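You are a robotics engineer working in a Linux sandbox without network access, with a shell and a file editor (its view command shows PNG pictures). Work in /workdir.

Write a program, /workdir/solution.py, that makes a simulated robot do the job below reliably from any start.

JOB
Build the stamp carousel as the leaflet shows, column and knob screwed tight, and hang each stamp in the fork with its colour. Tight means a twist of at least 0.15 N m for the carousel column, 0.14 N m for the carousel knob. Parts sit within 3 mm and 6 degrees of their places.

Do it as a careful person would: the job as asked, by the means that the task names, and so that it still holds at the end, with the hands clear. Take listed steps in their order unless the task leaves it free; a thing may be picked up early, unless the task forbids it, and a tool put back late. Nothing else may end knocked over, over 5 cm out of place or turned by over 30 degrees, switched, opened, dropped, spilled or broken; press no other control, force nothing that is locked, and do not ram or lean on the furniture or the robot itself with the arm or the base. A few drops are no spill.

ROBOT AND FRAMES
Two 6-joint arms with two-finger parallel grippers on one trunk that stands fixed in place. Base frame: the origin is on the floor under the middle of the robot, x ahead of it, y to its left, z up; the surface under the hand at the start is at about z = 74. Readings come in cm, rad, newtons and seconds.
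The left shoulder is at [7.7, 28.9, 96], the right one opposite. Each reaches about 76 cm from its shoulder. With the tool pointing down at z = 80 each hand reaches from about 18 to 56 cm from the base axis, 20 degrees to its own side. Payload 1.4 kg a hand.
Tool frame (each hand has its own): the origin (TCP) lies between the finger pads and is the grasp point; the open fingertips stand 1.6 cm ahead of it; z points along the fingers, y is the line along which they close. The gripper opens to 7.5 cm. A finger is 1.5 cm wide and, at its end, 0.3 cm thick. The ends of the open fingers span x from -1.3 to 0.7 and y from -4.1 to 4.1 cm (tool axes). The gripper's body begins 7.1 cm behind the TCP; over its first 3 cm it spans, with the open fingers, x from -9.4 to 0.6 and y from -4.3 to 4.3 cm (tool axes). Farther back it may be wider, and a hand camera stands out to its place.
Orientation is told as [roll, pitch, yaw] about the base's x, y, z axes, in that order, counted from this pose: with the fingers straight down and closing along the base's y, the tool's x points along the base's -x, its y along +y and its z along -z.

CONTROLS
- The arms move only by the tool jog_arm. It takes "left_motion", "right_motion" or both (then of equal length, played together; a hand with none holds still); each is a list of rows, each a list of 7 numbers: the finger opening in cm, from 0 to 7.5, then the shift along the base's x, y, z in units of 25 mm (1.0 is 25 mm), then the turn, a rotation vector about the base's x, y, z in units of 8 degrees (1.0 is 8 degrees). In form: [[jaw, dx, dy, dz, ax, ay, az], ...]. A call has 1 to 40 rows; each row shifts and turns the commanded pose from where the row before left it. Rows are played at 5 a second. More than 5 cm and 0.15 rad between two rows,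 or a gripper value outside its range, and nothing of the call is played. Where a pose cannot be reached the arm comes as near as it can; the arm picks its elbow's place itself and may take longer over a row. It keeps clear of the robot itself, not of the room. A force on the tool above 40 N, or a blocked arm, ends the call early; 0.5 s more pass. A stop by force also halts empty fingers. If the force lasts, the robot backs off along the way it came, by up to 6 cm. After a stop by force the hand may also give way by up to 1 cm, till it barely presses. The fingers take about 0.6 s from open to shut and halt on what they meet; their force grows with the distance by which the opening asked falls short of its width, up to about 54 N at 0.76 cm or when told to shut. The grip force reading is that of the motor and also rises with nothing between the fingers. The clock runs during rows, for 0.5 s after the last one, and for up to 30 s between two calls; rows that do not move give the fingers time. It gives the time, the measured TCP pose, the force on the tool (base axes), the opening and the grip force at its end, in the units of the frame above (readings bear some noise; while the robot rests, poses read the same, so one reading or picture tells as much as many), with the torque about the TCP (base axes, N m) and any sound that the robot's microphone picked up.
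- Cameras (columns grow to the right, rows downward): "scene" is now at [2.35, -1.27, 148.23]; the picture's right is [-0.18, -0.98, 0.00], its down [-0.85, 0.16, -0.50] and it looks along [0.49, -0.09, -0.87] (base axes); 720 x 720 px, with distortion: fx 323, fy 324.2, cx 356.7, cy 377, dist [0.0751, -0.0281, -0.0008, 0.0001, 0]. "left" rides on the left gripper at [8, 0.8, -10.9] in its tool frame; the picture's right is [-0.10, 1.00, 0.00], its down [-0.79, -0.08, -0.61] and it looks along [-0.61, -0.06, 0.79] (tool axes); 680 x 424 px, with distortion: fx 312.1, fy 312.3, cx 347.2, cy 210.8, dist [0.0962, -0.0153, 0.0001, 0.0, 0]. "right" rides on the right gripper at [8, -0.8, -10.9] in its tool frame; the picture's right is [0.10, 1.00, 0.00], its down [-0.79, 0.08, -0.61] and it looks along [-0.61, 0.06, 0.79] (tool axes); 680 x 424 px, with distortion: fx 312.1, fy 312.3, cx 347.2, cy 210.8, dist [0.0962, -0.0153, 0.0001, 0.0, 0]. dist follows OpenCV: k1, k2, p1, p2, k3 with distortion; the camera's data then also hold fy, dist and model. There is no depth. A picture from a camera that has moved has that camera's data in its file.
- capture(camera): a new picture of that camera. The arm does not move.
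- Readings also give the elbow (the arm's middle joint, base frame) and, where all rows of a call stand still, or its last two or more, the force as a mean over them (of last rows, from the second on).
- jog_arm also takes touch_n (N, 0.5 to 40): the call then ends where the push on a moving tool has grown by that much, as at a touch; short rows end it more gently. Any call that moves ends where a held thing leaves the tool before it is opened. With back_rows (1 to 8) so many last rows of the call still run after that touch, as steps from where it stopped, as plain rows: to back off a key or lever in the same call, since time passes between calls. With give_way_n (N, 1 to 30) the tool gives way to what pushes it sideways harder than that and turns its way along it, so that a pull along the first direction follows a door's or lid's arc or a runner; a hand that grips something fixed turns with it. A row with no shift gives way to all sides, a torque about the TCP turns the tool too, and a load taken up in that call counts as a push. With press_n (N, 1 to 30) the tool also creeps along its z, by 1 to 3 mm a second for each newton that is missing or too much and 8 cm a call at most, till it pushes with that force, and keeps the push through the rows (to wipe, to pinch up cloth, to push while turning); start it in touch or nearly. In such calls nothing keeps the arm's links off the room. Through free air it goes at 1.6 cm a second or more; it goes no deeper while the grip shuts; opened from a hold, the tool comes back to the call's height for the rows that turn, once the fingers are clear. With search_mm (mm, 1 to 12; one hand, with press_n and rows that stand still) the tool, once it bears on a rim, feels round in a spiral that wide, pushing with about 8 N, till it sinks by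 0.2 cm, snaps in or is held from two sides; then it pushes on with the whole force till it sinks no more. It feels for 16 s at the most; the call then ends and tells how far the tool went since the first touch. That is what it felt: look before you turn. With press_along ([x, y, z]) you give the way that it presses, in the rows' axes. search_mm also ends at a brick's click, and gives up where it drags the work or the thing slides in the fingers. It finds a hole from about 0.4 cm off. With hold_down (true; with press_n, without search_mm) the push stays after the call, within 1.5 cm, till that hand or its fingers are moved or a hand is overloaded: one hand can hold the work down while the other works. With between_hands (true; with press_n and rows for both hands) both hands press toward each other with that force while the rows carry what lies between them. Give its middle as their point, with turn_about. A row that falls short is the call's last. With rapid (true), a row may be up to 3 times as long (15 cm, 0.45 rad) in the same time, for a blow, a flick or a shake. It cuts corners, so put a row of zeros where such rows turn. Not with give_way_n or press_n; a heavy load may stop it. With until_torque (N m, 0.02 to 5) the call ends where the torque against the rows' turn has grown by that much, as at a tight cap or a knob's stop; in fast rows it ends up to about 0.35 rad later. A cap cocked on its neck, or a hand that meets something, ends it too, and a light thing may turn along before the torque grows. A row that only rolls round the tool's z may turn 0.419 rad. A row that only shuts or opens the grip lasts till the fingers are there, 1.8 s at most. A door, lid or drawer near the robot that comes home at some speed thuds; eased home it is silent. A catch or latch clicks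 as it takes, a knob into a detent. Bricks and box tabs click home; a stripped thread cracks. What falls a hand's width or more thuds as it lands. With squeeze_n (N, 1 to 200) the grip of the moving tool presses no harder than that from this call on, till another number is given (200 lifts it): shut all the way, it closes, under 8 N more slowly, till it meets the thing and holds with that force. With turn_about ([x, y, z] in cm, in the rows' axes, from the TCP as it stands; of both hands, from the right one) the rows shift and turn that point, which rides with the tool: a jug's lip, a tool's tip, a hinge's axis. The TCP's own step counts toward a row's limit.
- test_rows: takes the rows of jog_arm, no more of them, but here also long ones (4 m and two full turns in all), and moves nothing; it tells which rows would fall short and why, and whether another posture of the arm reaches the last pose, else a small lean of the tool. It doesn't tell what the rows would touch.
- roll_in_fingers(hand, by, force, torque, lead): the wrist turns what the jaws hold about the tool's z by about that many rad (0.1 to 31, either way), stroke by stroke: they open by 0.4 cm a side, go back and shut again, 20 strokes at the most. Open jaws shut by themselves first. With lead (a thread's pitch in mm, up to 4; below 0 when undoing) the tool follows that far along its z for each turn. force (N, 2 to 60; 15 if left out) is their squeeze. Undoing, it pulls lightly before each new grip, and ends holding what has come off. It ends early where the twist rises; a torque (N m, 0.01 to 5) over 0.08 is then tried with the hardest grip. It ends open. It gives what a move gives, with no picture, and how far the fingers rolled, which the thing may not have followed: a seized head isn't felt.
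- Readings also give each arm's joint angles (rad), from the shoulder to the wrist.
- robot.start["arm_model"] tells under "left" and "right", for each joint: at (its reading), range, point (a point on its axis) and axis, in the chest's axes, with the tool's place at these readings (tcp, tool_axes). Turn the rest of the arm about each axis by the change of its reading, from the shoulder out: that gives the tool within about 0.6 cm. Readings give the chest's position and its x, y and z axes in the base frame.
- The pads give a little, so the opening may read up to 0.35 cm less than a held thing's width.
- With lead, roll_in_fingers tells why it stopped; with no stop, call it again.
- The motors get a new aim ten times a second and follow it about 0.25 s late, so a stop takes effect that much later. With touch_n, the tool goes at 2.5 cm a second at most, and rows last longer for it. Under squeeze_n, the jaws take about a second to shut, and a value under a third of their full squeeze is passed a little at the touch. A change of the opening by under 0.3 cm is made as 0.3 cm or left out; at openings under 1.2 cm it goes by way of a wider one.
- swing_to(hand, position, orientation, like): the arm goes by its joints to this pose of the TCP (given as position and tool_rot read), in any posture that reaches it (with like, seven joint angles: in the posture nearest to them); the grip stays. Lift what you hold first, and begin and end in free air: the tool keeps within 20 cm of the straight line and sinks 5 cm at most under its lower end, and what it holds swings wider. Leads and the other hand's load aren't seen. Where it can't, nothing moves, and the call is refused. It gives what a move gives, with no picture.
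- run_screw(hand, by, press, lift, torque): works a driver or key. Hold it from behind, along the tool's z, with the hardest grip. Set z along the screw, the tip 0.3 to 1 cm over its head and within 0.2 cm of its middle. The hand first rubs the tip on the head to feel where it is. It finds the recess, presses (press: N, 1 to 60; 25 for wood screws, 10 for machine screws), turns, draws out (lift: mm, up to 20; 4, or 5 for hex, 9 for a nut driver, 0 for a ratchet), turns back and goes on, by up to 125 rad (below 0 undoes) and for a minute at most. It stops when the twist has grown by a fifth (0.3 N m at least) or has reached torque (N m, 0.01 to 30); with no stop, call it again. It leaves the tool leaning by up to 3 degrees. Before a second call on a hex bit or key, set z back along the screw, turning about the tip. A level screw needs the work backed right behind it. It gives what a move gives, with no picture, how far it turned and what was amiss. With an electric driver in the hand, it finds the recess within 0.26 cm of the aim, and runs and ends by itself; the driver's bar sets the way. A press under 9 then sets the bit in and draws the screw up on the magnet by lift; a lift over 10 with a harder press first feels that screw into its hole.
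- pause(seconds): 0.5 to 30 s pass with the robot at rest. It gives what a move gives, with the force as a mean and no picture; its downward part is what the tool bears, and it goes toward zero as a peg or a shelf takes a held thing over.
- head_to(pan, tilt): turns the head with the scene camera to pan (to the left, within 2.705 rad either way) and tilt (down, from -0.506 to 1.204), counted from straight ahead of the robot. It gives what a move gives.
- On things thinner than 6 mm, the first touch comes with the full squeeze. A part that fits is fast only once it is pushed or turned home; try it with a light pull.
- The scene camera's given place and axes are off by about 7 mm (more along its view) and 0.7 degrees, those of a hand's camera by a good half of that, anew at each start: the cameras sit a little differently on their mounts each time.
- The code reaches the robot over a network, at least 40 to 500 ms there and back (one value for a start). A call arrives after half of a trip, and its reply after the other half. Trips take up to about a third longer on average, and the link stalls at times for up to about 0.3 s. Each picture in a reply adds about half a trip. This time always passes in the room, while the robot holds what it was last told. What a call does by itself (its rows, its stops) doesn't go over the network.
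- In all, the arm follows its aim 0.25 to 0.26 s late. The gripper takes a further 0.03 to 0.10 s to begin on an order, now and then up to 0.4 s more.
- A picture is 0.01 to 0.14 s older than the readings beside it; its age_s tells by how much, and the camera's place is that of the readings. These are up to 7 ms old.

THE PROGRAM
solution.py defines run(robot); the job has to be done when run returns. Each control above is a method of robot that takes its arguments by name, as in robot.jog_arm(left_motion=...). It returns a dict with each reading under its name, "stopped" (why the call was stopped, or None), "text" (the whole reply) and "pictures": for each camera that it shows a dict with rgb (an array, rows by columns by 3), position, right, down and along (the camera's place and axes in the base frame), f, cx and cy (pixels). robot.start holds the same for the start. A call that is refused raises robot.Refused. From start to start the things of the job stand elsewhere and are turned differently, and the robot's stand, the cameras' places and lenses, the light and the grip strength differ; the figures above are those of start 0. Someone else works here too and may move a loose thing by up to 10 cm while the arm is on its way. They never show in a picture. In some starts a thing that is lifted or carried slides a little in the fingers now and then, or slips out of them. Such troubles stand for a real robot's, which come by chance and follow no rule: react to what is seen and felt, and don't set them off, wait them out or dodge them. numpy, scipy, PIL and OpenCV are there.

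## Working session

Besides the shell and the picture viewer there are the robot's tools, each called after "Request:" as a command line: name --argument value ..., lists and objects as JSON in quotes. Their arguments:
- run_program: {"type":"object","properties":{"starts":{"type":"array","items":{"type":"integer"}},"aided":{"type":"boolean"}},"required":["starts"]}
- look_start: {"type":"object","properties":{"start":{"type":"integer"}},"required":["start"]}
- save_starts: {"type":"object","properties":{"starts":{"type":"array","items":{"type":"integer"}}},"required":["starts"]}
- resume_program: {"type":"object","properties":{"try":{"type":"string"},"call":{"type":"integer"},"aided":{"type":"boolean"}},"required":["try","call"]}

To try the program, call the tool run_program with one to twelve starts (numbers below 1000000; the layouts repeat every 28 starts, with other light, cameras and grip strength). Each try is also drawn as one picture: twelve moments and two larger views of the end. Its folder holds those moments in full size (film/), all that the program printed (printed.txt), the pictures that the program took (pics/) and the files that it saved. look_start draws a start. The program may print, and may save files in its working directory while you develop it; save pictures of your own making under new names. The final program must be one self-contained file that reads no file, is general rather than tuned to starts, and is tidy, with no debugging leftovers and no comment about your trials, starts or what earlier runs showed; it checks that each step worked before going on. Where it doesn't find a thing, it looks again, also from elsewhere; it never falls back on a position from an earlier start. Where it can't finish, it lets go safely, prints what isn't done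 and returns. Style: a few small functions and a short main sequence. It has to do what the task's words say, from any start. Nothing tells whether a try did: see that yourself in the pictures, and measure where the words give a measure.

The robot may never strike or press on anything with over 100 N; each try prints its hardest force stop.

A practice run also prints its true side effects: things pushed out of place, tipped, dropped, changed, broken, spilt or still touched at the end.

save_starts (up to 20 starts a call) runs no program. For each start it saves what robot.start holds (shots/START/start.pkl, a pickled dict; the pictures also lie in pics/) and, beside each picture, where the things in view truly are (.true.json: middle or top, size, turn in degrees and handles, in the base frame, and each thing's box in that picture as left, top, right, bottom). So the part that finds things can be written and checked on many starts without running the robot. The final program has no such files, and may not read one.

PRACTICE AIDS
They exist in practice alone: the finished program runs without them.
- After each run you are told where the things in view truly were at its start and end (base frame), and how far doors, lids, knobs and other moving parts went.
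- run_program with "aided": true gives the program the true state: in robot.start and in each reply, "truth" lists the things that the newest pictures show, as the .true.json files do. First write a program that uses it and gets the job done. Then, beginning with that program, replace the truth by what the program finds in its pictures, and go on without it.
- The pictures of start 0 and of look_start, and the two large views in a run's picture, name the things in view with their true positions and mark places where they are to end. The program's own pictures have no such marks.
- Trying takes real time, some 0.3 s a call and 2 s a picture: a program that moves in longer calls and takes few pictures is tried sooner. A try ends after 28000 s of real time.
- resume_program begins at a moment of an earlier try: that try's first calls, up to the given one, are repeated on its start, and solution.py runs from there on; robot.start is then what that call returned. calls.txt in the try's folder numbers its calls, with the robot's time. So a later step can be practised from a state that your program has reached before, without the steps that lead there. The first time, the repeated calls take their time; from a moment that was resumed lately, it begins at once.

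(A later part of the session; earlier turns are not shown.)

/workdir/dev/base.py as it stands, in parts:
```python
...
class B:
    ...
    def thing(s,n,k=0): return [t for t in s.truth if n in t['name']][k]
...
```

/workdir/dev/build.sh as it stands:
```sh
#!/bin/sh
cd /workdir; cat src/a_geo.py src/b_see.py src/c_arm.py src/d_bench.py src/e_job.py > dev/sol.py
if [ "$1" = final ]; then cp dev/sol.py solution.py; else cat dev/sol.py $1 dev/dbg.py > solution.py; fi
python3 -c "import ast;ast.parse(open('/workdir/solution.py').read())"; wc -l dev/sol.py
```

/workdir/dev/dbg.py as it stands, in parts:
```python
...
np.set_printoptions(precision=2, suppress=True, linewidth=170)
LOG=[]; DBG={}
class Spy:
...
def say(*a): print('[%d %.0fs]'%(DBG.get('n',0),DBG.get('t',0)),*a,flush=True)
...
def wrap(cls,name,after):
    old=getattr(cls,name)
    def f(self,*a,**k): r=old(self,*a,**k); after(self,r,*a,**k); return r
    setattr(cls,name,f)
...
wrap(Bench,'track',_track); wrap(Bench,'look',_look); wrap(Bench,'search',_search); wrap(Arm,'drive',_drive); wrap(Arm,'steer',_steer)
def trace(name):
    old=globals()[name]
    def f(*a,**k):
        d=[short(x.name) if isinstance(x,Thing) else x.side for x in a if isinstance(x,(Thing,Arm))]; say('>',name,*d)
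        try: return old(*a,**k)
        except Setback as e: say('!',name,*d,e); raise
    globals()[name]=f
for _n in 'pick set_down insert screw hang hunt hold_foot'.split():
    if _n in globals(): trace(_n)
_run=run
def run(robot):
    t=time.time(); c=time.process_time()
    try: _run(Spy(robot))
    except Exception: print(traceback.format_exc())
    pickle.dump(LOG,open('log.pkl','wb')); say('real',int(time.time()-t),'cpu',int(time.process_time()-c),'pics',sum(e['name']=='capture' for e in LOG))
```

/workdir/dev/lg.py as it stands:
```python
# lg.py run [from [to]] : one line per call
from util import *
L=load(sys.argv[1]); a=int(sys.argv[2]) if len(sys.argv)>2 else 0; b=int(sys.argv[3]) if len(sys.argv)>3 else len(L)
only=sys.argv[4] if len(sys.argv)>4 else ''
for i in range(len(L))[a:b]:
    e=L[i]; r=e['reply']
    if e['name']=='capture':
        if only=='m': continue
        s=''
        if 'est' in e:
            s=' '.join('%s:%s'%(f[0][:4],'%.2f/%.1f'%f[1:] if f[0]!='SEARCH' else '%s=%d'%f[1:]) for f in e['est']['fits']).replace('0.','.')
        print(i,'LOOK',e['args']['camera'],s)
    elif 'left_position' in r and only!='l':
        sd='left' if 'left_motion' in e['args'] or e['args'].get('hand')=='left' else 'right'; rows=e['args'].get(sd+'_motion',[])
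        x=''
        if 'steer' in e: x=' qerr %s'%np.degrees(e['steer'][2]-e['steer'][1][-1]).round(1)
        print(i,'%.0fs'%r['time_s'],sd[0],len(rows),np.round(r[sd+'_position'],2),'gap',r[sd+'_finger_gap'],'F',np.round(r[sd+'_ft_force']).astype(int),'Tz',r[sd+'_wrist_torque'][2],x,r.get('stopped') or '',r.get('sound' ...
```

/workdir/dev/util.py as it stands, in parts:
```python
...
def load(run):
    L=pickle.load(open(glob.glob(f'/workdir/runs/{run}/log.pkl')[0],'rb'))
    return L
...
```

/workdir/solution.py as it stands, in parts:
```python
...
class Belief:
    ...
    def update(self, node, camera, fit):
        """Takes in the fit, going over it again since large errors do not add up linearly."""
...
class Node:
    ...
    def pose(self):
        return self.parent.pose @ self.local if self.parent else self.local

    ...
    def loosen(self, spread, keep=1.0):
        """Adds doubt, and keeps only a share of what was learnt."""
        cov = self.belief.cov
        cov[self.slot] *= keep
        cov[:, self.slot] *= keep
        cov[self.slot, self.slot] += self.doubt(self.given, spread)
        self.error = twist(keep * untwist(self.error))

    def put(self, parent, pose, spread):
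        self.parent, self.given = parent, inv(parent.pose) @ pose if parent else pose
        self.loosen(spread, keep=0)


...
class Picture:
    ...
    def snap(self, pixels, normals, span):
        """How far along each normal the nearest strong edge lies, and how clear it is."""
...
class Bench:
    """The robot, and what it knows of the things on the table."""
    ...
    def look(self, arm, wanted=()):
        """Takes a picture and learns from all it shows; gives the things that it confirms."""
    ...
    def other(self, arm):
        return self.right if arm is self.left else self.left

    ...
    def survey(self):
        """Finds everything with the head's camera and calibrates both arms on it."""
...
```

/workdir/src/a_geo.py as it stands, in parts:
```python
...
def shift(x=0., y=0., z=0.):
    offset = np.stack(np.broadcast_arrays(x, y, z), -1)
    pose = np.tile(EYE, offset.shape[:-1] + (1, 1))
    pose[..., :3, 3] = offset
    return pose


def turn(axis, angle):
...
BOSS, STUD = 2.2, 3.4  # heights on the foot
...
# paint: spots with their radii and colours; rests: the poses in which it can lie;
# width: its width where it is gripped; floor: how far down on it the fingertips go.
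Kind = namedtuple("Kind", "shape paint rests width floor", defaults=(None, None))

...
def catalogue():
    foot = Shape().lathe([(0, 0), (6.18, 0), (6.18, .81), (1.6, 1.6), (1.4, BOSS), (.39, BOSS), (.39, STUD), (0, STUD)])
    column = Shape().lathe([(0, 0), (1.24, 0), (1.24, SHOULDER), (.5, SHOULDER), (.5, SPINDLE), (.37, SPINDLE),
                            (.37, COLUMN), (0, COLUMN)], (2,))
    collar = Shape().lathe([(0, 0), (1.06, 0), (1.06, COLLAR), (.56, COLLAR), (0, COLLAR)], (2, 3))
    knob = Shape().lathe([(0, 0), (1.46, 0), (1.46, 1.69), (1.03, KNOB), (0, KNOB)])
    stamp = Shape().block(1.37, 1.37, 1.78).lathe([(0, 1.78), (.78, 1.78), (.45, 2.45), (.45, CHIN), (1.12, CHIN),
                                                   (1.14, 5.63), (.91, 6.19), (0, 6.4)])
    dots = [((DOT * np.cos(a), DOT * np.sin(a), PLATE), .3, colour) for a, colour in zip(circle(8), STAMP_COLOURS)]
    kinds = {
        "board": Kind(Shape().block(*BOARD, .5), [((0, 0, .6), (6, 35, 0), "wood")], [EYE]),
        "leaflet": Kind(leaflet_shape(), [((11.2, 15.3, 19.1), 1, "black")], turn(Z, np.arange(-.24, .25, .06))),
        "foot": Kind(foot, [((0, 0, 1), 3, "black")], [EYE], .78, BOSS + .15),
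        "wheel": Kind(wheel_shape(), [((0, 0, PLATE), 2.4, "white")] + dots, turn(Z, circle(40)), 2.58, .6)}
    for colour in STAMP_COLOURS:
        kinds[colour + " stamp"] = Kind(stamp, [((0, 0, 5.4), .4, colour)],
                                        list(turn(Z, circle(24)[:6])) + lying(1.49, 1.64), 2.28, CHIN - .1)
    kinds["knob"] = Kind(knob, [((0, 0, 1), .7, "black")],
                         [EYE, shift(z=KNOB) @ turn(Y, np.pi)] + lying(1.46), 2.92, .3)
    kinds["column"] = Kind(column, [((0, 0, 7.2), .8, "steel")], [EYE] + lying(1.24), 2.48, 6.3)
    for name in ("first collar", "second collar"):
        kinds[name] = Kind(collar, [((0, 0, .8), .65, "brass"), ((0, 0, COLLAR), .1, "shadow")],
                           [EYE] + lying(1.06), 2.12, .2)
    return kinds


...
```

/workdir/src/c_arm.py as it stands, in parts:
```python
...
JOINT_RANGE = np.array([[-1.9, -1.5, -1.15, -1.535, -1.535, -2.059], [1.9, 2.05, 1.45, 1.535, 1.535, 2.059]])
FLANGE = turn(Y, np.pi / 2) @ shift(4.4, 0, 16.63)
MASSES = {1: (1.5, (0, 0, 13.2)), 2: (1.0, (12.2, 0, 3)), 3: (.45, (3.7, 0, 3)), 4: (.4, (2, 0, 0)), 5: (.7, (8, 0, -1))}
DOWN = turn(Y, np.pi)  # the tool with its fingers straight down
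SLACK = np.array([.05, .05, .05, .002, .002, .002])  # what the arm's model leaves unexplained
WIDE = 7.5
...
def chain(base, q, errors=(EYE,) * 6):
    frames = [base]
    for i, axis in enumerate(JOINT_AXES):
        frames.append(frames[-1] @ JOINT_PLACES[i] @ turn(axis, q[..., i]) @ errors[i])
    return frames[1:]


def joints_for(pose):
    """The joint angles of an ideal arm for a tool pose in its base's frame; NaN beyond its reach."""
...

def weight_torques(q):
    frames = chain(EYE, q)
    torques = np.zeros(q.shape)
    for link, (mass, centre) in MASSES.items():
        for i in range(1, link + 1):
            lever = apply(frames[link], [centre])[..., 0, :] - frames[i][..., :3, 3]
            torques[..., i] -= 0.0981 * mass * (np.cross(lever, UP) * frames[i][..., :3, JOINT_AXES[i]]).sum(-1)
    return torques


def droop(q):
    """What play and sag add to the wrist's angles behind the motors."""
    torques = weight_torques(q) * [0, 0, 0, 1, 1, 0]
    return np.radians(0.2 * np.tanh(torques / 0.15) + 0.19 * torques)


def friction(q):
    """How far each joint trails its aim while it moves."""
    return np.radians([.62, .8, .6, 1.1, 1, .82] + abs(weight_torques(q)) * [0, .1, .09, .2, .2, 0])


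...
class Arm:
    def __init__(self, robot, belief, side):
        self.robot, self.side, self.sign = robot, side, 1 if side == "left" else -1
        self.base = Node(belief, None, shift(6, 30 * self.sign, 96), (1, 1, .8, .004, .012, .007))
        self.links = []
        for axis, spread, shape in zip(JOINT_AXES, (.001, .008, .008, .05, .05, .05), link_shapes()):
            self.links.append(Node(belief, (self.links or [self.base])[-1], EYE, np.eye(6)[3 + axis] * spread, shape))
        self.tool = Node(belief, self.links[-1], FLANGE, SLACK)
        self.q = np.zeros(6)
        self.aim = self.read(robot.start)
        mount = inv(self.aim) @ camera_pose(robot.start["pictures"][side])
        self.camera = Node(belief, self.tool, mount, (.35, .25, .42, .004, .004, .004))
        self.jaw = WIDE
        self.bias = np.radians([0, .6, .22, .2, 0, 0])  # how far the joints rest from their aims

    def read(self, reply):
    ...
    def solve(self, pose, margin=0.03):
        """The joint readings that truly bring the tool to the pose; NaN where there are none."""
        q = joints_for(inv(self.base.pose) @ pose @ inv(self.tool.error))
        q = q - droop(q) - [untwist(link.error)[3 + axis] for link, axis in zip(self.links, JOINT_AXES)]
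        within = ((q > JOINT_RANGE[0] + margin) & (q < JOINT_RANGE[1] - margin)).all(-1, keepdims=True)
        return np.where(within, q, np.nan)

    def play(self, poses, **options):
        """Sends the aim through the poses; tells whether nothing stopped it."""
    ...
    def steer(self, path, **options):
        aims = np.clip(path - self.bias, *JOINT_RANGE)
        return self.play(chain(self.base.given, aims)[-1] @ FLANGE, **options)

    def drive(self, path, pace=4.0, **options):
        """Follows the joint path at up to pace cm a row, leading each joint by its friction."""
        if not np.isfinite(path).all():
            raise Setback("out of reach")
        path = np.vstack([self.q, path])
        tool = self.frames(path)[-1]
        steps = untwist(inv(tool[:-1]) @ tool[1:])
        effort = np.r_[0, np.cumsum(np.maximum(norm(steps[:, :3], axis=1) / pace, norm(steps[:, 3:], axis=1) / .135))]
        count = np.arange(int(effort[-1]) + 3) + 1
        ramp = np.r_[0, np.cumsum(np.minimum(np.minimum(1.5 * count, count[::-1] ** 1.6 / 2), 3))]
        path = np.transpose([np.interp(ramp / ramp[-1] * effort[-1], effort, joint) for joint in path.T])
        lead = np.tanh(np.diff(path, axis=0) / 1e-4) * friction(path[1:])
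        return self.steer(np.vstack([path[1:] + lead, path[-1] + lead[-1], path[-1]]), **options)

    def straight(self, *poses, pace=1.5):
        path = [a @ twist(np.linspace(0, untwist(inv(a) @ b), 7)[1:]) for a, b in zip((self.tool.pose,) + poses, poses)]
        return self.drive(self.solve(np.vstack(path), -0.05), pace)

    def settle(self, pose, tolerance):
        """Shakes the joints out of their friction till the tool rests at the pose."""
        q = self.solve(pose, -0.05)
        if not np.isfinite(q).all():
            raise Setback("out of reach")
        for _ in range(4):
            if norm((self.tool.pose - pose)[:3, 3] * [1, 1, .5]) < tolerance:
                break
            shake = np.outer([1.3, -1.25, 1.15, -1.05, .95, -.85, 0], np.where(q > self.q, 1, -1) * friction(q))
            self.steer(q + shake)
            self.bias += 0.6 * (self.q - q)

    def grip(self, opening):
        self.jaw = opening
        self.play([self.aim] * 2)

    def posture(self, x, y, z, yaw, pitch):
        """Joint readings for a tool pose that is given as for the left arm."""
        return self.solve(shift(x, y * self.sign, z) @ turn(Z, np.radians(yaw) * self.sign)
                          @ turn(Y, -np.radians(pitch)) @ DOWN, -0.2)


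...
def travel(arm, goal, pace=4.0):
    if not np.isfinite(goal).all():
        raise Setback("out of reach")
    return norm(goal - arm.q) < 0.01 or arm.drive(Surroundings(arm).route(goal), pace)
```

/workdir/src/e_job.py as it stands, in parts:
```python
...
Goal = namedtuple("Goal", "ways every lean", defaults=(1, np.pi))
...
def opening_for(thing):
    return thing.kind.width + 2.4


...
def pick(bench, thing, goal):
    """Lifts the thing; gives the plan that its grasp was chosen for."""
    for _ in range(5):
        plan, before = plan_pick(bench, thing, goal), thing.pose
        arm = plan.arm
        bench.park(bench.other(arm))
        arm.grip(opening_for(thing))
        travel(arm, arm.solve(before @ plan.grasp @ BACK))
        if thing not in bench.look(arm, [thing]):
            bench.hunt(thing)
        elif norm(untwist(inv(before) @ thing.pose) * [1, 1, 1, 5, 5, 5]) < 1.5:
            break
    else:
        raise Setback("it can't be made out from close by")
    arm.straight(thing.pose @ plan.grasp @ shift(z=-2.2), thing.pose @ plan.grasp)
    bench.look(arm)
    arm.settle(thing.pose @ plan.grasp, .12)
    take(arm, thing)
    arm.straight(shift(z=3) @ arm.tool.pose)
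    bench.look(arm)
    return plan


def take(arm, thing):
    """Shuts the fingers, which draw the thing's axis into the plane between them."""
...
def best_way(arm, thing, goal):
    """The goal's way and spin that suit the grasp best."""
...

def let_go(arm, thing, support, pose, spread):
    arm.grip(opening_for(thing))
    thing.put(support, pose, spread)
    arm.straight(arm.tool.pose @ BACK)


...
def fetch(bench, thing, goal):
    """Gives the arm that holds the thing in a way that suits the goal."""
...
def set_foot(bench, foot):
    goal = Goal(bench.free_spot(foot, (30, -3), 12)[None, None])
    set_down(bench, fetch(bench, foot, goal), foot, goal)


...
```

Request:
run_program --starts '[0]' --aided true

```text
start 0: the program ran to its end; ended at 115 s after 49 calls; force stops 0; side effects: carousel column is still touched; picture: runs/011_start0/film.png
truly, at the start (base frame, cm): carousel foot middle [51.0, -9.0, 76.3], turned -90.0 degrees; brass collar middle [58.2, -30.6, 75.2], turned 89.0 degrees; brass collar middle [43.0, -31.2, 75.2], turned -101.0 degrees; red handled stamp middle [29.8, 23.0, 77.2], turned 101.0 degrees; orange handled stamp middle [46.5, -35.5, 77.8], turned -90.0 degrees; yellow handled stamp middle [53.9, 27.2, 77.8], turned -16.0 degrees; green handled stamp middle [46.5, 20.5, 77.8], turned -90.0 degrees; teal handled stamp middle [48.6, 25.1, 77.8], turned -5.0 degrees; blue handled stamp middle [59.8, -43.7, 77.8], turned 57.0 degrees; purple handled stamp middle [42.2, -42.0, 77.8], turned 134.0 degrees; pink handled stamp middle [65.0, -39.9, 77.2], turned 7.0 degrees; carousel wheel middle [51.0, 8.0, 76.5], turned -90.0 degrees; carousel column middle [47.0, -20.5, 81.4], turned -90.0 degrees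; carousel knob middle [55.3, -21.8, 75.6], turned 11.0 degrees; stamp board middle [51.0, -9.0, 75.2], turned -90.0 degrees
truly, at the end (base frame, cm): carousel foot middle [29.8, -3.0, 75.7], turned -60.0 degrees; brass collar middle [58.2, -30.6, 75.2], turned 89.0 degrees; brass collar middle [43.0, -31.2, 75.2], turned -100.0 degrees; red handled stamp middle [29.8, 23.0, 77.2], turned 101.0 degrees; orange handled stamp middle [46.5, -35.5, 77.8], turned -90.0 degrees; yellow handled stamp middle [53.9, 27.2, 77.8], turned -16.0 degrees; green handled stamp middle [46.5, 20.5, 77.8], turned -90.0 degrees; blue handled stamp middle [59.8, -43.7, 77.8], turned 57.0 degrees; pink handled stamp middle [65.0, -39.9, 77.2], turned 7.0 degrees; carousel wheel middle [51.0, 8.0, 76.5], turned -90.0 degrees; carousel column middle [29.7, -2.8, 85.3], turned -61.0 degrees; carousel knob middle [55.3, -21.8, 75.6], turned 11.0 degrees; stamp board middle [51.0, -9.0, 75.2], turned -90.0 degrees
[8 26s] > pick foot
[21 54s] > set_down right foot
[31 77s] > pick column
[49 114s] real 164 cpu 22 pics 14
```

```bash
cd /workdir/dev; python3 lg.py 011_start0; python3 vw.py 011_start0 3 420 14 21 26 46 48 49; cat ../runs/011_start0/calls.txt | tail -5 | cut -c1-200
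```

```text
0 0s r 0 [ 23.96 -48.87 102.27] gap 7.5 F [0 0 1] Tz -0.01   
1 2s r 0 [ 23.96 -48.87 102.27] gap 7.5 F [-1  0  0] Tz 0.01   
2 5s l 12 [27.17 36.04 97.37] gap 7.5 F [-1  0  0] Tz 0.05  qerr [ 0.1 -0.6 -0.4  0.  -0.1 -0.4]  
3 8s r 8 [ 27.42 -35.87  97.11] gap 7.5 F [0 1 0] Tz 0.03  qerr [ 0.3 -0.2 -0.3 -0.6  0.4  0.1]  
4 LOOK scene boar:.92/.8 SEAR:board=1 leaf:.62/1.0 SEAR:leaflet=1 foot:.92/1.0 SEAR:foot=1 whee:.95/1.0 SEAR:wheel=1 red:.92/1.0 SEAR:red=1 oran:.85/1.0 SEAR:orange=1 yell:.75/1.0 SEAR:yellow=1 gree:.72/1.0 SEAR:green=1 teal:.68/1.0 SEAR:teal=1 blue:.91/1.0 SEAR:blue=1 purp:.89/.8 SEAR:purple=1 pink:.84/1.0 SEAR:pink=1 knob:.83/1.0 SEAR:knob=1 colu:.85/1.0 SEAR:column=1 c1:.77/1.0 SEAR:c1=1 c2:.71/1.0 SEAR:c2=1
5 22s l 9 [40.49 25.01 97.32] gap 7.5 F [1 0 0] Tz -0.04  qerr [ 0.1  0.  -0.7 -0.2  0.   0.3]  
6 LOOK left hand:.99/1.0 whee:.95/1.0 foot:.84/.8 gree:.80/1.0 teal:.87/1.0 yell:.75/.9 boar:1.00/.5 SEAR:yellow=0 SEAR:c2=0
7 26s r 9 [ 40.65 -25.    97.07] gap 7.5 F [ 0 -1  0] Tz 0.07  qerr [-0.1  0.6 -0.9 -0.3 -0.  -0.5]  
8 LOOK right hand:.97/1.0 whee:.93/.7 foot:.94/1.0 oran:.73/1.0 purp:.95/.7 knob:1.00/1.0 colu:.75/1.0 c2:.71/1.0 blue:.91/1.0 c1:.97/1.0 leaf:.39/.3 boar:.99/.5 SEAR:orange=0 SEAR:yellow=0 SEAR:c2=0
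9 33s l 9 [26.62 35.85 97.19] gap 7.5 F [0 0 0] Tz 0.03  qerr [-0.2 -0.8 -0.2  0.2 -0.1 -0.4]  
10 34s r 2 [ 40.62 -24.93  97.1 ] gap 3.15 F [0 0 0] Tz 0.02   
11 38s r 14 [49.73 -9.55 82.83] gap 3.15 F [-1  0  0] Tz 0.02  qerr [ 0.1 -0.1  0.4 -0.1 -0.3  0.2]  
12 LOOK right foot:.87/.9 whee:.93/.9 knob:.84/1.0 yell:.71/1.0 boar:.80/.3
13 41s r 7 [50.98 -8.86 79.05] gap 3.15 F [1 0 0] Tz -0.04  qerr [-0.1 -0.6  0.5 -0.9 -0.1 -0.1]  
14 LOOK right foot:.85/.9 whee:.93/.8 knob:.69/.6 yell:.89/.5
15 44s r 7 [50.9  -8.92 79.  ] gap 3.15 F [ 0  0 -1] Tz 0.01  qerr [-0.  -0.5  0.5 -0.7 -0.1 -0.4]  
16 46s r 7 [50.87 -8.94 79.12] gap 3.15 F [0 0 0] Tz 0.0  qerr [-0.1 -0.5  0.  -0.   0.  -0.3]  
17 48s r 7 [51.16 -8.8  79.42] gap 3.15 F [-5 -2  1] Tz 0.02  qerr [-0.  -0.4 -0.8  0.3 -0.1 -0.1]  
18 51s r 10 [50.61 -8.82 78.53] gap 3.15 F [4 2 0] Tz -0.01  qerr [ 0.2  0.3 -0.1  0.  -0.1  0.1]  
19 52s r 2 [50.56 -8.87 79.13] gap 0.7 F [2 1 2] Tz 0.0   
20 54s r 6 [49.34 -9.44 79.31] gap 0.7 F [ 1  1 -8] Tz 0.03  qerr [ 0.   2.2  2.3 -1.2 -0.1  0. ]  
21 LOOK right foot:.86/.7 whee:.93/.9 knob:.80/1.0 yell:.94/.6
22 59s r 15 [28.31 -3.4  79.47] gap 0.7 F [ 0  1 -9] Tz -0.02  qerr [ 0.2  2.3  1.4 -0.9  0.8  0.9]  
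23 LOOK right foot:.85/.7 whee:.98/.3 red:.98/.5
24 62s r 10 [28.58 -3.52 78.68] gap 0.7 F [-3  0 -7] Tz -0.05  qerr [0.1 1.4 0.7 0.3 0.3 0.7]  
25 65s r 10 [28.6  -3.47 78.73] gap 0.7 F [  0   0 -10] Tz 0.0  qerr [0.2 1.3 0.7 0.2 0.3 0.5]  
26 68s r 10 [28.92 -3.59 78.8 ] gap 0.7 F [  0   0 -12] Tz -0.03  qerr [-0.2  1.2  0.6  0.1  0.1  0.1]  
27 71s r 10 [29.15 -3.5  79.12] gap 0.7 F [  0   0 -10] Tz 0.0  qerr [-0.2  0.7  0.6  0.  -0.1 -0.3]  
28 73s r 7 [29.39 -2.9  78.74] gap 0.7 F [ 0  0 -9] Tz 0.0  qerr [-0.  -0.3 -0.   0.3  0.2 -0.2]  
29 74s r 2 [29.76 -2.48 79.56] gap 3.2 F [-1  0 -1] Tz 0.01   
30 77s r 8 [30.16 -2.21 86.13] gap 3.2 F [1 0 0] Tz 0.01  qerr [-0.1 -2.7 -1.3 -0.4  0.1 -0.1]  
31 LOOK right foot:.83/.7 whee:.93/.4 red:1.00/.9 gree:.89/1.0 teal:.93/.6 yell:.72/.9
32 79s l 5 [26.89 35.97 96.99] gap 7.5 F [1 1 0] Tz 0.02  qerr [-0.2 -0.  -0.3 -0.3  0.1 -0.1]  
33 80s r 2 [30.13 -2.2  86.13] gap 4.9 F [ 0  0 -1] Tz -0.01   
34 84s r 13 [ 47.62 -20.37  88.91] gap 4.9 F [-1 -1  0] Tz -0.02  qerr [-0.1 -2.1 -0.9 -0.2 -0.5  0.5]  
35 LOOK right whee:.95/.9 knob:1.00/.8 colu:.56/1.0 pink:.93/.9 c1:.91/1.0 boar:1.00/.3 SEAR:column=0
36 89s r 9 [ 48.26 -20.03  84.68] gap 4.9 F [ 0 -1  0] Tz -0.05  qerr [-0.1 -2.3 -1.4 -0.4 -0.2  0.2]  
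37 LOOK right whee:.95/.8 knob:1.00/.6 colu:.51/1.0 c1:.84/1.0 pink:.98/.3 boar:1.00/.3
38 93s r 11 [ 48.11 -20.12  84.62] gap 4.9 F [ 0  0 -1] Tz 0.01  qerr [-0.1 -2.3 -1.4 -0.1 -0.2  0.1]  
39 96s r 11 [ 47.82 -20.1   83.89] gap 4.9 F [-1 -1  0] Tz -0.01  qerr [-0.  -1.1 -1.6  0.2 -0.1  0.1]  
40 98s r 8 [ 47.2  -20.17  83.2 ] gap 4.9 F [1 0 0] Tz 0.02  qerr [ 0.1 -0.8 -0.3 -0.  -0.1  0.1]  
41 101s r 10 [ 46.58 -20.43  82.39] gap 4.9 F [-3 -2 -1] Tz -0.02  qerr [-0.1 -0.   0.4  0.1 -0.  -0.1]  
42 103s r 2 [ 46.61 -20.48  82.41] gap 2.42 F [-2  0  0] Tz -0.03   
43 105s r 7 [ 46.61 -20.54  84.5 ] gap 2.42 F [ 0  0 -3] Tz -0.02  qerr [-0.   1.1  0.3 -0.8 -0.1 -0. ]  
44 LOOK right whee:.94/.9 colu:.70/.7 oran:.53/.3 knob:1.00/.4 pink:.94/.3 c1:.83/1.0 boar:1.00/.3
45 109s r 13 [29.28 -2.98 86.52] gap 2.42 F [ 0 -1 -4] Tz 0.01  qerr [ 0.3  1.   0.5 -1.3  0.5 -0.6]  
46 LOOK right foot:.98/.7 colu:.75/.7 gree:.20/.3
47 114s l 17 [33.46 19.22 89.7 ] gap 7.5 F [ 0  0 -2] Tz -0.01  qerr [-0.2 -0.   0.5 -0.7  0.3 -0.6]  
48 LOOK left hand:.66/1.0 whee:.72/.6 foot:.89/1.0 colu:.92/.5 knob:.88/1.0 pink:.87/1.0 blue:.90/.9 c1:.66/.9 boar:1.00/.3
49 LOOK scene foot:1.00/.6 red:.92/1.0 colu:.39/.5 gree:.71/.6 leaf:.65/1.0
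45 109.4 s jog_arm
46 109.7 s capture
47 114.2 s jog_arm
48 114.5 s capture
49 115.2 s captureTraceback (most recent call last):
  File "/workdir/dev/vw.py", line 5, in <module>
    a=a.split(':'); e=L[int(a[0])]; c=e['args']['camera']; est=e['est']; b.head.given=est['cam']
                                      ~~~~~~~~~^^^^^^^^^^
KeyError: 'camera'
```

```bash
cd /workdir/dev; python3 vw.py 011_start0 2 620 21 35 37 46 48 49
```

```text
(no output)
```

View /workdir/view/a.png

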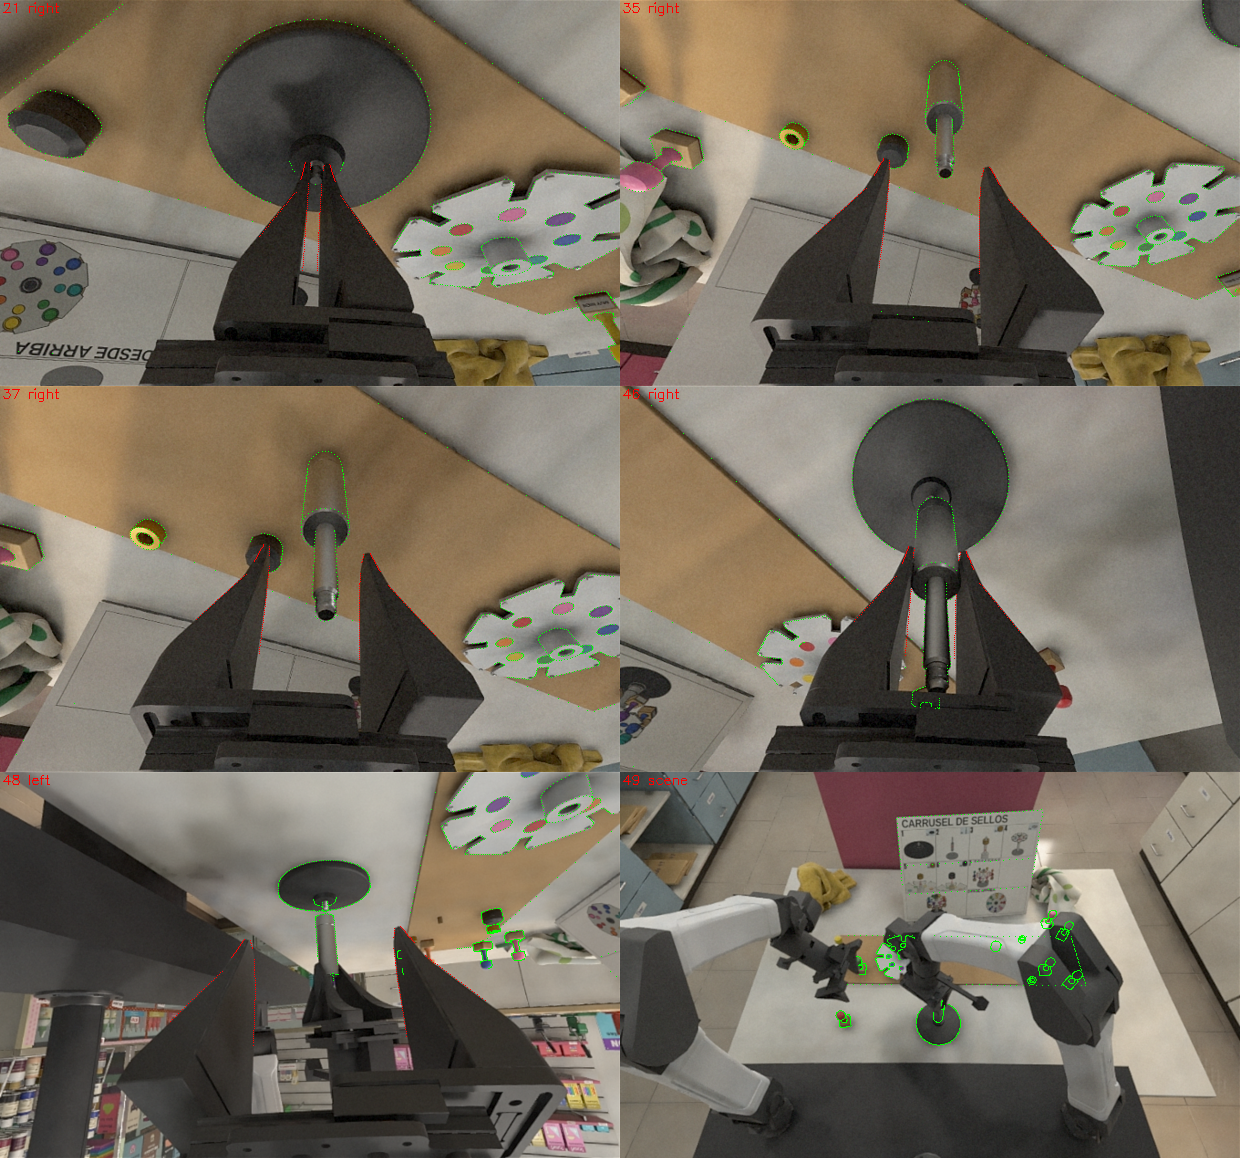

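```bash
cd /workdir; python3 - <<'E'
p='src/c_arm.py'; s=open(p).read()
s=s.replace("DOWN = turn(Y","STIFFNESS = np.array([80, 80, 80, 10, 10, 10])  # N m per rad\nDOWN = turn(Y")
s=s.replace("def weight_torques(q):","def weight_torques(q, masses=MASSES):").replace("in MASSES.items()","in masses.items()")
s=s.replace('''def droop(q):''','''def load_torques(q, load):
    return weight_torques(q, {5: (load / 9.81, FLANGE[:3, 3])})


def droop(q):''')
s=s.replace('''def friction(q):
    """How far each joint trails its aim while it moves."""
    return np.radians([.62, .8, .6, 1.1, 1, .82] + abs(weight_torques(q)) * [0, .1, .09, .2, .2, 0])''','''def friction(q, load):
    """How far each joint trails its aim while it moves."""
    torques = abs(weight_torques(q) + load_torques(q, load))
    return np.radians([.62, .8, .6, 1.1, 1, .82] + torques * [0, .1, .09, .2, .2, 0])''')
s=s.replace("friction(path[1:])","friction(path[1:], self.load)").replace("* friction(q))","* friction(q, self.load))")
s=s.replace("np.clip(path - self.bias, *JOINT_RANGE)","np.clip(path - self.bias - load_torques(path, self.load) / STIFFNESS, *JOINT_RANGE)")
s=s.replace("        self.jaw = WIDE\n","        self.jaw = WIDE\n        self.load = 0.  # the newtons that the tool bears up; below zero it presses down\n")
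s=s.replace('''    def grip(self, opening):''','''    def bear(self, load):
        """Changes the load without moving."""
        q = joints_for(inv(self.base.given) @ self.aim) - load_torques(self.q, load - self.load) / STIFFNESS
        self.load = load
        self.play([chain(self.base.given, q)[-1] @ FLANGE])

    def grip(self, opening):''')
open(p,'w').write(s)
p='src/a_geo.py'; s=open(p).read()
s=s.replace('''# width: its width where it is gripped; floor: how far down on it the fingertips go.
Kind = namedtuple("Kind", "shape paint rests width floor", defaults=(None, None))''','''# width: its width where it is gripped; floor: how far down on it the fingertips go; weight: in newtons.
Kind = namedtuple("Kind", "shape paint rests width floor weight", defaults=(None, None, .25))''')
s=s.replace(".78, BOSS + .15)",".78, BOSS + .15, 9.5)").replace("2.58, .6)","2.58, .6, 1.)").replace("2.48, 6.3)","2.48, 6.3, 3.3)")
open(p,'w').write(s)
p='src/e_job.py'; s=open(p).read()
s=s.replace("    take(arm, thing)\n    arm.straight(","    take(arm, thing)\n    arm.load = thing.kind.weight\n    arm.straight(")
s=s.replace('''def let_go(arm, thing, support, pose, spread):
''','''def let_go(arm, thing, support, pose, spread):
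    arm.bear(0)
''')
s=s.replace('''def run(robot):''','''# ---------------------------------------------------------------- putting together

SLIP = (.08, .01, .08, .003, .02, .02)  # how far a part may have slid in the fingers
NUDGE = (.15, .15, 0, 0, 0, 0)  # how far the foot may have slid on the table


def over(part, base, height):
    """The tool pose that holds the part on the base's axis at that height."""
    now = inv(base.pose) @ part.pose
    return base.pose @ shift(z=height) @ turn(Z, np.arctan2(now[Y, X], now[X, X])) @ inv(part.local)


def place_on(part, base):
    return (inv(base.pose) @ part.pose)[:3, 3]


def line_up(bench, arm, part, base, height):
    for _ in range(4):
        arm.settle(over(part, base, height), .06)
        bench.look(arm)
        bench.look(bench.other(arm))
        if norm(place_on(part, base)[:2]) < .07:
            break


def swivel(arm, axis, start, way, **options):
    """Turns the tool from the start about the axis, clockwise or back, as far as the wrist goes."""
    path = arm.solve(axis @ turn(Z, -way * np.arange(0, 4.4, .05)) @ inv(axis) @ start, -.1)
    return arm.drive(path[np.cumprod(way * path[:, 5] < 1.9) > 0], **options)


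def run(robot):''')
open(p,'w').write(s)
p='dev/dbg.py'; s=open(p).read()
s=s.replace("def trace(name):",'''def snap():
    b=DBG.get('bench')
    if b is None: return
    N=b.belief.nodes
    LOG[-1]['snap']=pickle.dumps(dict(cov=b.belief.cov,nodes=[(N.index(n.parent) if n.parent else None,n.given,n.error,bool(n.shape),getattr(n,'credit',0)) for n in N],arms=[{k:getattr(a,k) for k in('aim','bias','q','jaw','load','gap')} for a in b.arms]))
def restore(robot):
    import base64,zlib
    S,pics=pickle.loads(zlib.decompress(base64.b64decode(STATE))); S=pickle.loads(S)
    robot.start=dict(robot.pause(seconds=.5),pictures=pics); b=Bench(robot); N=b.belief.nodes; b.belief.cov=S['cov']
    for n,(p,g,e,sh,c) in zip(N,S['nodes']):
        n.parent=None if p is None else N[p]; n.given=g; n.error=e
        if isinstance(n,Thing): n.shape=n.kind.shape if sh else None; n.credit=c
    for a,d in zip(b.arms,S['arms']): a.__dict__.update(d)
    return b
wrap(Bench,'__init__',lambda b,r,*a: DBG.update(bench=b))
def trace(name):''')
s=s.replace("say('>',name,*d)","say('>',name,*d); name in SNAP and snap()").replace("LOG=[]; DBG={}","LOG=[]; DBG={}; SNAP=('fetch',)")
s=s.replace("'pick set_down","'fetch set_down").replace("    pickle.dump(LOG","    snap(); pickle.dump(LOG")
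open(p,'w').write(s)
E
cat > dev/state.py <<'E'
# state.py run call : append the saved Bench state of that call to solution.py (use restore(robot) in the experiment)
from util import *
import base64,zlib
L=load(sys.argv[1]); print([i for i,e in enumerate(L) if 'snap' in e])
pics={c:{k:v for k,v in p.items() if k!='rgb'} for c,p in L[0]['reply']['pictures'].items()}
open('/workdir/solution.py','a').write('STATE=%r\n'%base64.b64encode(zlib.compress(pickle.dumps((L[int(sys.argv[2])]['snap'],pics)))))
E
cat > dev/x2.py <<'E'
def tr(n):
    e=[e for e in LOG if e['name']=='capture'][-1]; return [(t['centre'],t['yaw'],t['tilt']) for t in e['reply'].get('truth',[]) if n in t['name']]
def run(robot):
    bench = Bench(robot); T=bench.things; foot,col=T['foot'],T['column']
    bench.survey()
    set_foot(bench, foot)
    goal=Goal((foot.pose@shift(z=[STUD+2,BOSS]))[None],1,0)
    arm=fetch(bench,col,goal)
    way=best_way(arm,col,goal)
    travel(arm,arm.solve(way[0]@inv(col.local)))
    bench.look(arm); o=bench.other(arm)
    travel(o,o.posture(34,16,87,-100,40)); bench.look(o)
    swivel(arm,foot.pose,over(col,foot,STUD+1.2),-1)
    line_up(bench,arm,col,foot,STUD+.6); say(place_on(col,foot),tr('column'),tr('foot')); snap()
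    arm.straight(over(col,foot,STUD-.3),pace=.2); bench.look(o); say('down',place_on(col,foot),tr('column'),tr('foot'))
    arm.bear(-3); bench.look(o); say('press',place_on(col,foot),tr('column'),tr('foot'))
    for i in range(3):
        swivel(arm,foot.pose,over(col,foot,place_on(col,foot)[Z]),1); foot.loosen(NUDGE); col.loosen(SLIP)
        bench.look(o); bench.look(arm); say('stroke',place_on(col,foot),tr('column'),tr('foot'))
        if i==0:
            arm.bear(9); bench.look(o); say('pull',place_on(col,foot),tr('column'),tr('foot'))
        start=over(col,foot,place_on(col,foot)[Z]); arm.bear(0); arm.grip(opening_for(col)); col.put(foot,start@col.local,(.02,.02,.1,.003,.003,0))
        swivel(arm,foot.pose,start,-1); bench.look(o); bench.look(arm); say('back',place_on(col,foot),(inv(col.pose)@arm.tool.pose)[:3,3],tr('column'),tr('foot'))
        take(arm,col); arm.load=-2
E
sh dev/build.sh dev/x2.py
```

```text
1114 dev/sol.py
```

Request:
run_program --starts '[0]' --aided true

```text
start 0: the program ran to its end; ended at 185 s after 83 calls; force stops 0; side effects: carousel column is still touched; picture: runs/012_start0/film.png
truly, at the start (base frame, cm): carousel foot middle [51.0, -9.0, 76.3], turned -90.0 degrees; brass collar middle [58.2, -30.6, 75.2], turned 89.0 degrees; brass collar middle [43.0, -31.2, 75.2], turned -101.0 degrees; red handled stamp middle [29.8, 23.0, 77.2], turned 101.0 degrees; orange handled stamp middle [46.5, -35.5, 77.8], turned -90.0 degrees; yellow handled stamp middle [53.9, 27.2, 77.8], turned -16.0 degrees; green handled stamp middle [46.5, 20.5, 77.8], turned -90.0 degrees; teal handled stamp middle [48.6, 25.1, 77.8], turned -5.0 degrees; blue handled stamp middle [59.8, -43.7, 77.8], turned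 57.0 degrees; purple handled stamp middle [42.2, -42.0, 77.8], turned 134.0 degrees; pink handled stamp middle [65.0, -39.9, 77.2], turned 7.0 degrees; carousel wheel middle [51.0, 8.0, 76.5], turned -90.0 degrees; carousel column middle [47.0, -20.5, 81.4], turned -90.0 degrees; carousel knob middle [55.3, -21.8, 75.6], turned 11.0 degrees; stamp board middle [51.0, -9.0, 75.2], turned -90.0 degrees
truly, at the end (base frame, cm): carousel foot middle [29.6, -3.0, 75.7], turned -67.0 degrees; brass collar middle [58.2, -30.6, 75.2], turned 89.0 degrees; red handled stamp middle [29.8, 23.0, 77.2], turned 101.0 degrees; orange handled stamp middle [46.5, -35.5, 77.8], turned -90.0 degrees; yellow handled stamp middle [53.9, 27.2, 77.8], turned -16.0 degrees; blue handled stamp middle [59.8, -43.7, 77.8], turned 57.0 degrees; pink handled stamp middle [65.0, -39.9, 77.2], turned 7.0 degrees; carousel wheel middle [51.0, 8.0, 76.5], turned -90.0 degrees; carousel column middle [29.6, -3.0, 83.3], turned 103.0 degrees; carousel knob middle [55.3, -21.8, 75.6], turned 11.0 degrees; stamp board middle [51.0, -9.0, 75.2], turned -90.0 degrees
[8 24s] > fetch foot
[18 47s] > set_down right foot
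[27 64s] > fetch column
[50 111s] [-0.05 -0.02  3.92] [([29.7, -3.1, 84.6], 58.0, 1)] [([29.6, -3.0, 75.7], -67.0, 0)]
[52 115s] down [-0.07  0.01  2.82] [([29.6, -3.0, 83.5], 59.0, 0)] [([29.6, -3.0, 75.7], -67.0, 0)]
[54 116s] press [-0.15  0.07  2.76] [([29.6, -3.0, 83.5], 59.0, 0)] [([29.6, -3.0, 75.7], -67.0, 0)]
[57 125s] stroke [0.05 0.11 2.74] [([29.6, -3.0, 83.4], -168.0, 0)] [([29.6, -3.0, 75.7], -67.0, 0)]
[59 127s] pull [0.13 0.28 2.83] [([29.6, -3.0, 83.4], -168.0, 0)] [([29.6, -3.0, 75.7], -67.0, 0)]
[64 138s] back [-0.    0.    2.72] [ 0.19 -0.05  7.85] [([29.6, -3.0, 83.4], -168.0, 0)] [([29.6, -3.0, 75.7], -67.0, 0)]
[68 148s] stroke [-0.03  0.15  2.63] [([29.6, -3.0, 83.4], -34.0, 0)] [([29.6, -3.0, 75.7], -67.0, 0)]
[73 160s] back [ 0.   -0.    2.65] [-0.02 -0.1   7.6 ] [([29.6, -3.0, 83.4], -34.0, 0)] [([29.6, -3.0, 75.7], -67.0, 0)]
[77 170s] stroke [0.01 0.15 2.61] [([29.6, -3.0, 83.3], 103.0, 0)] [([29.6, -3.0, 75.7], -67.0, 0)]
[82 181s] back [-0.    0.    2.59] [0.13 0.43 7.45] [([29.6, -3.0, 83.3], 103.0, 0)] [([29.6, -3.0, 75.7], -67.0, 0)]
[83 185s] real 254 cpu 25 pics 30
```

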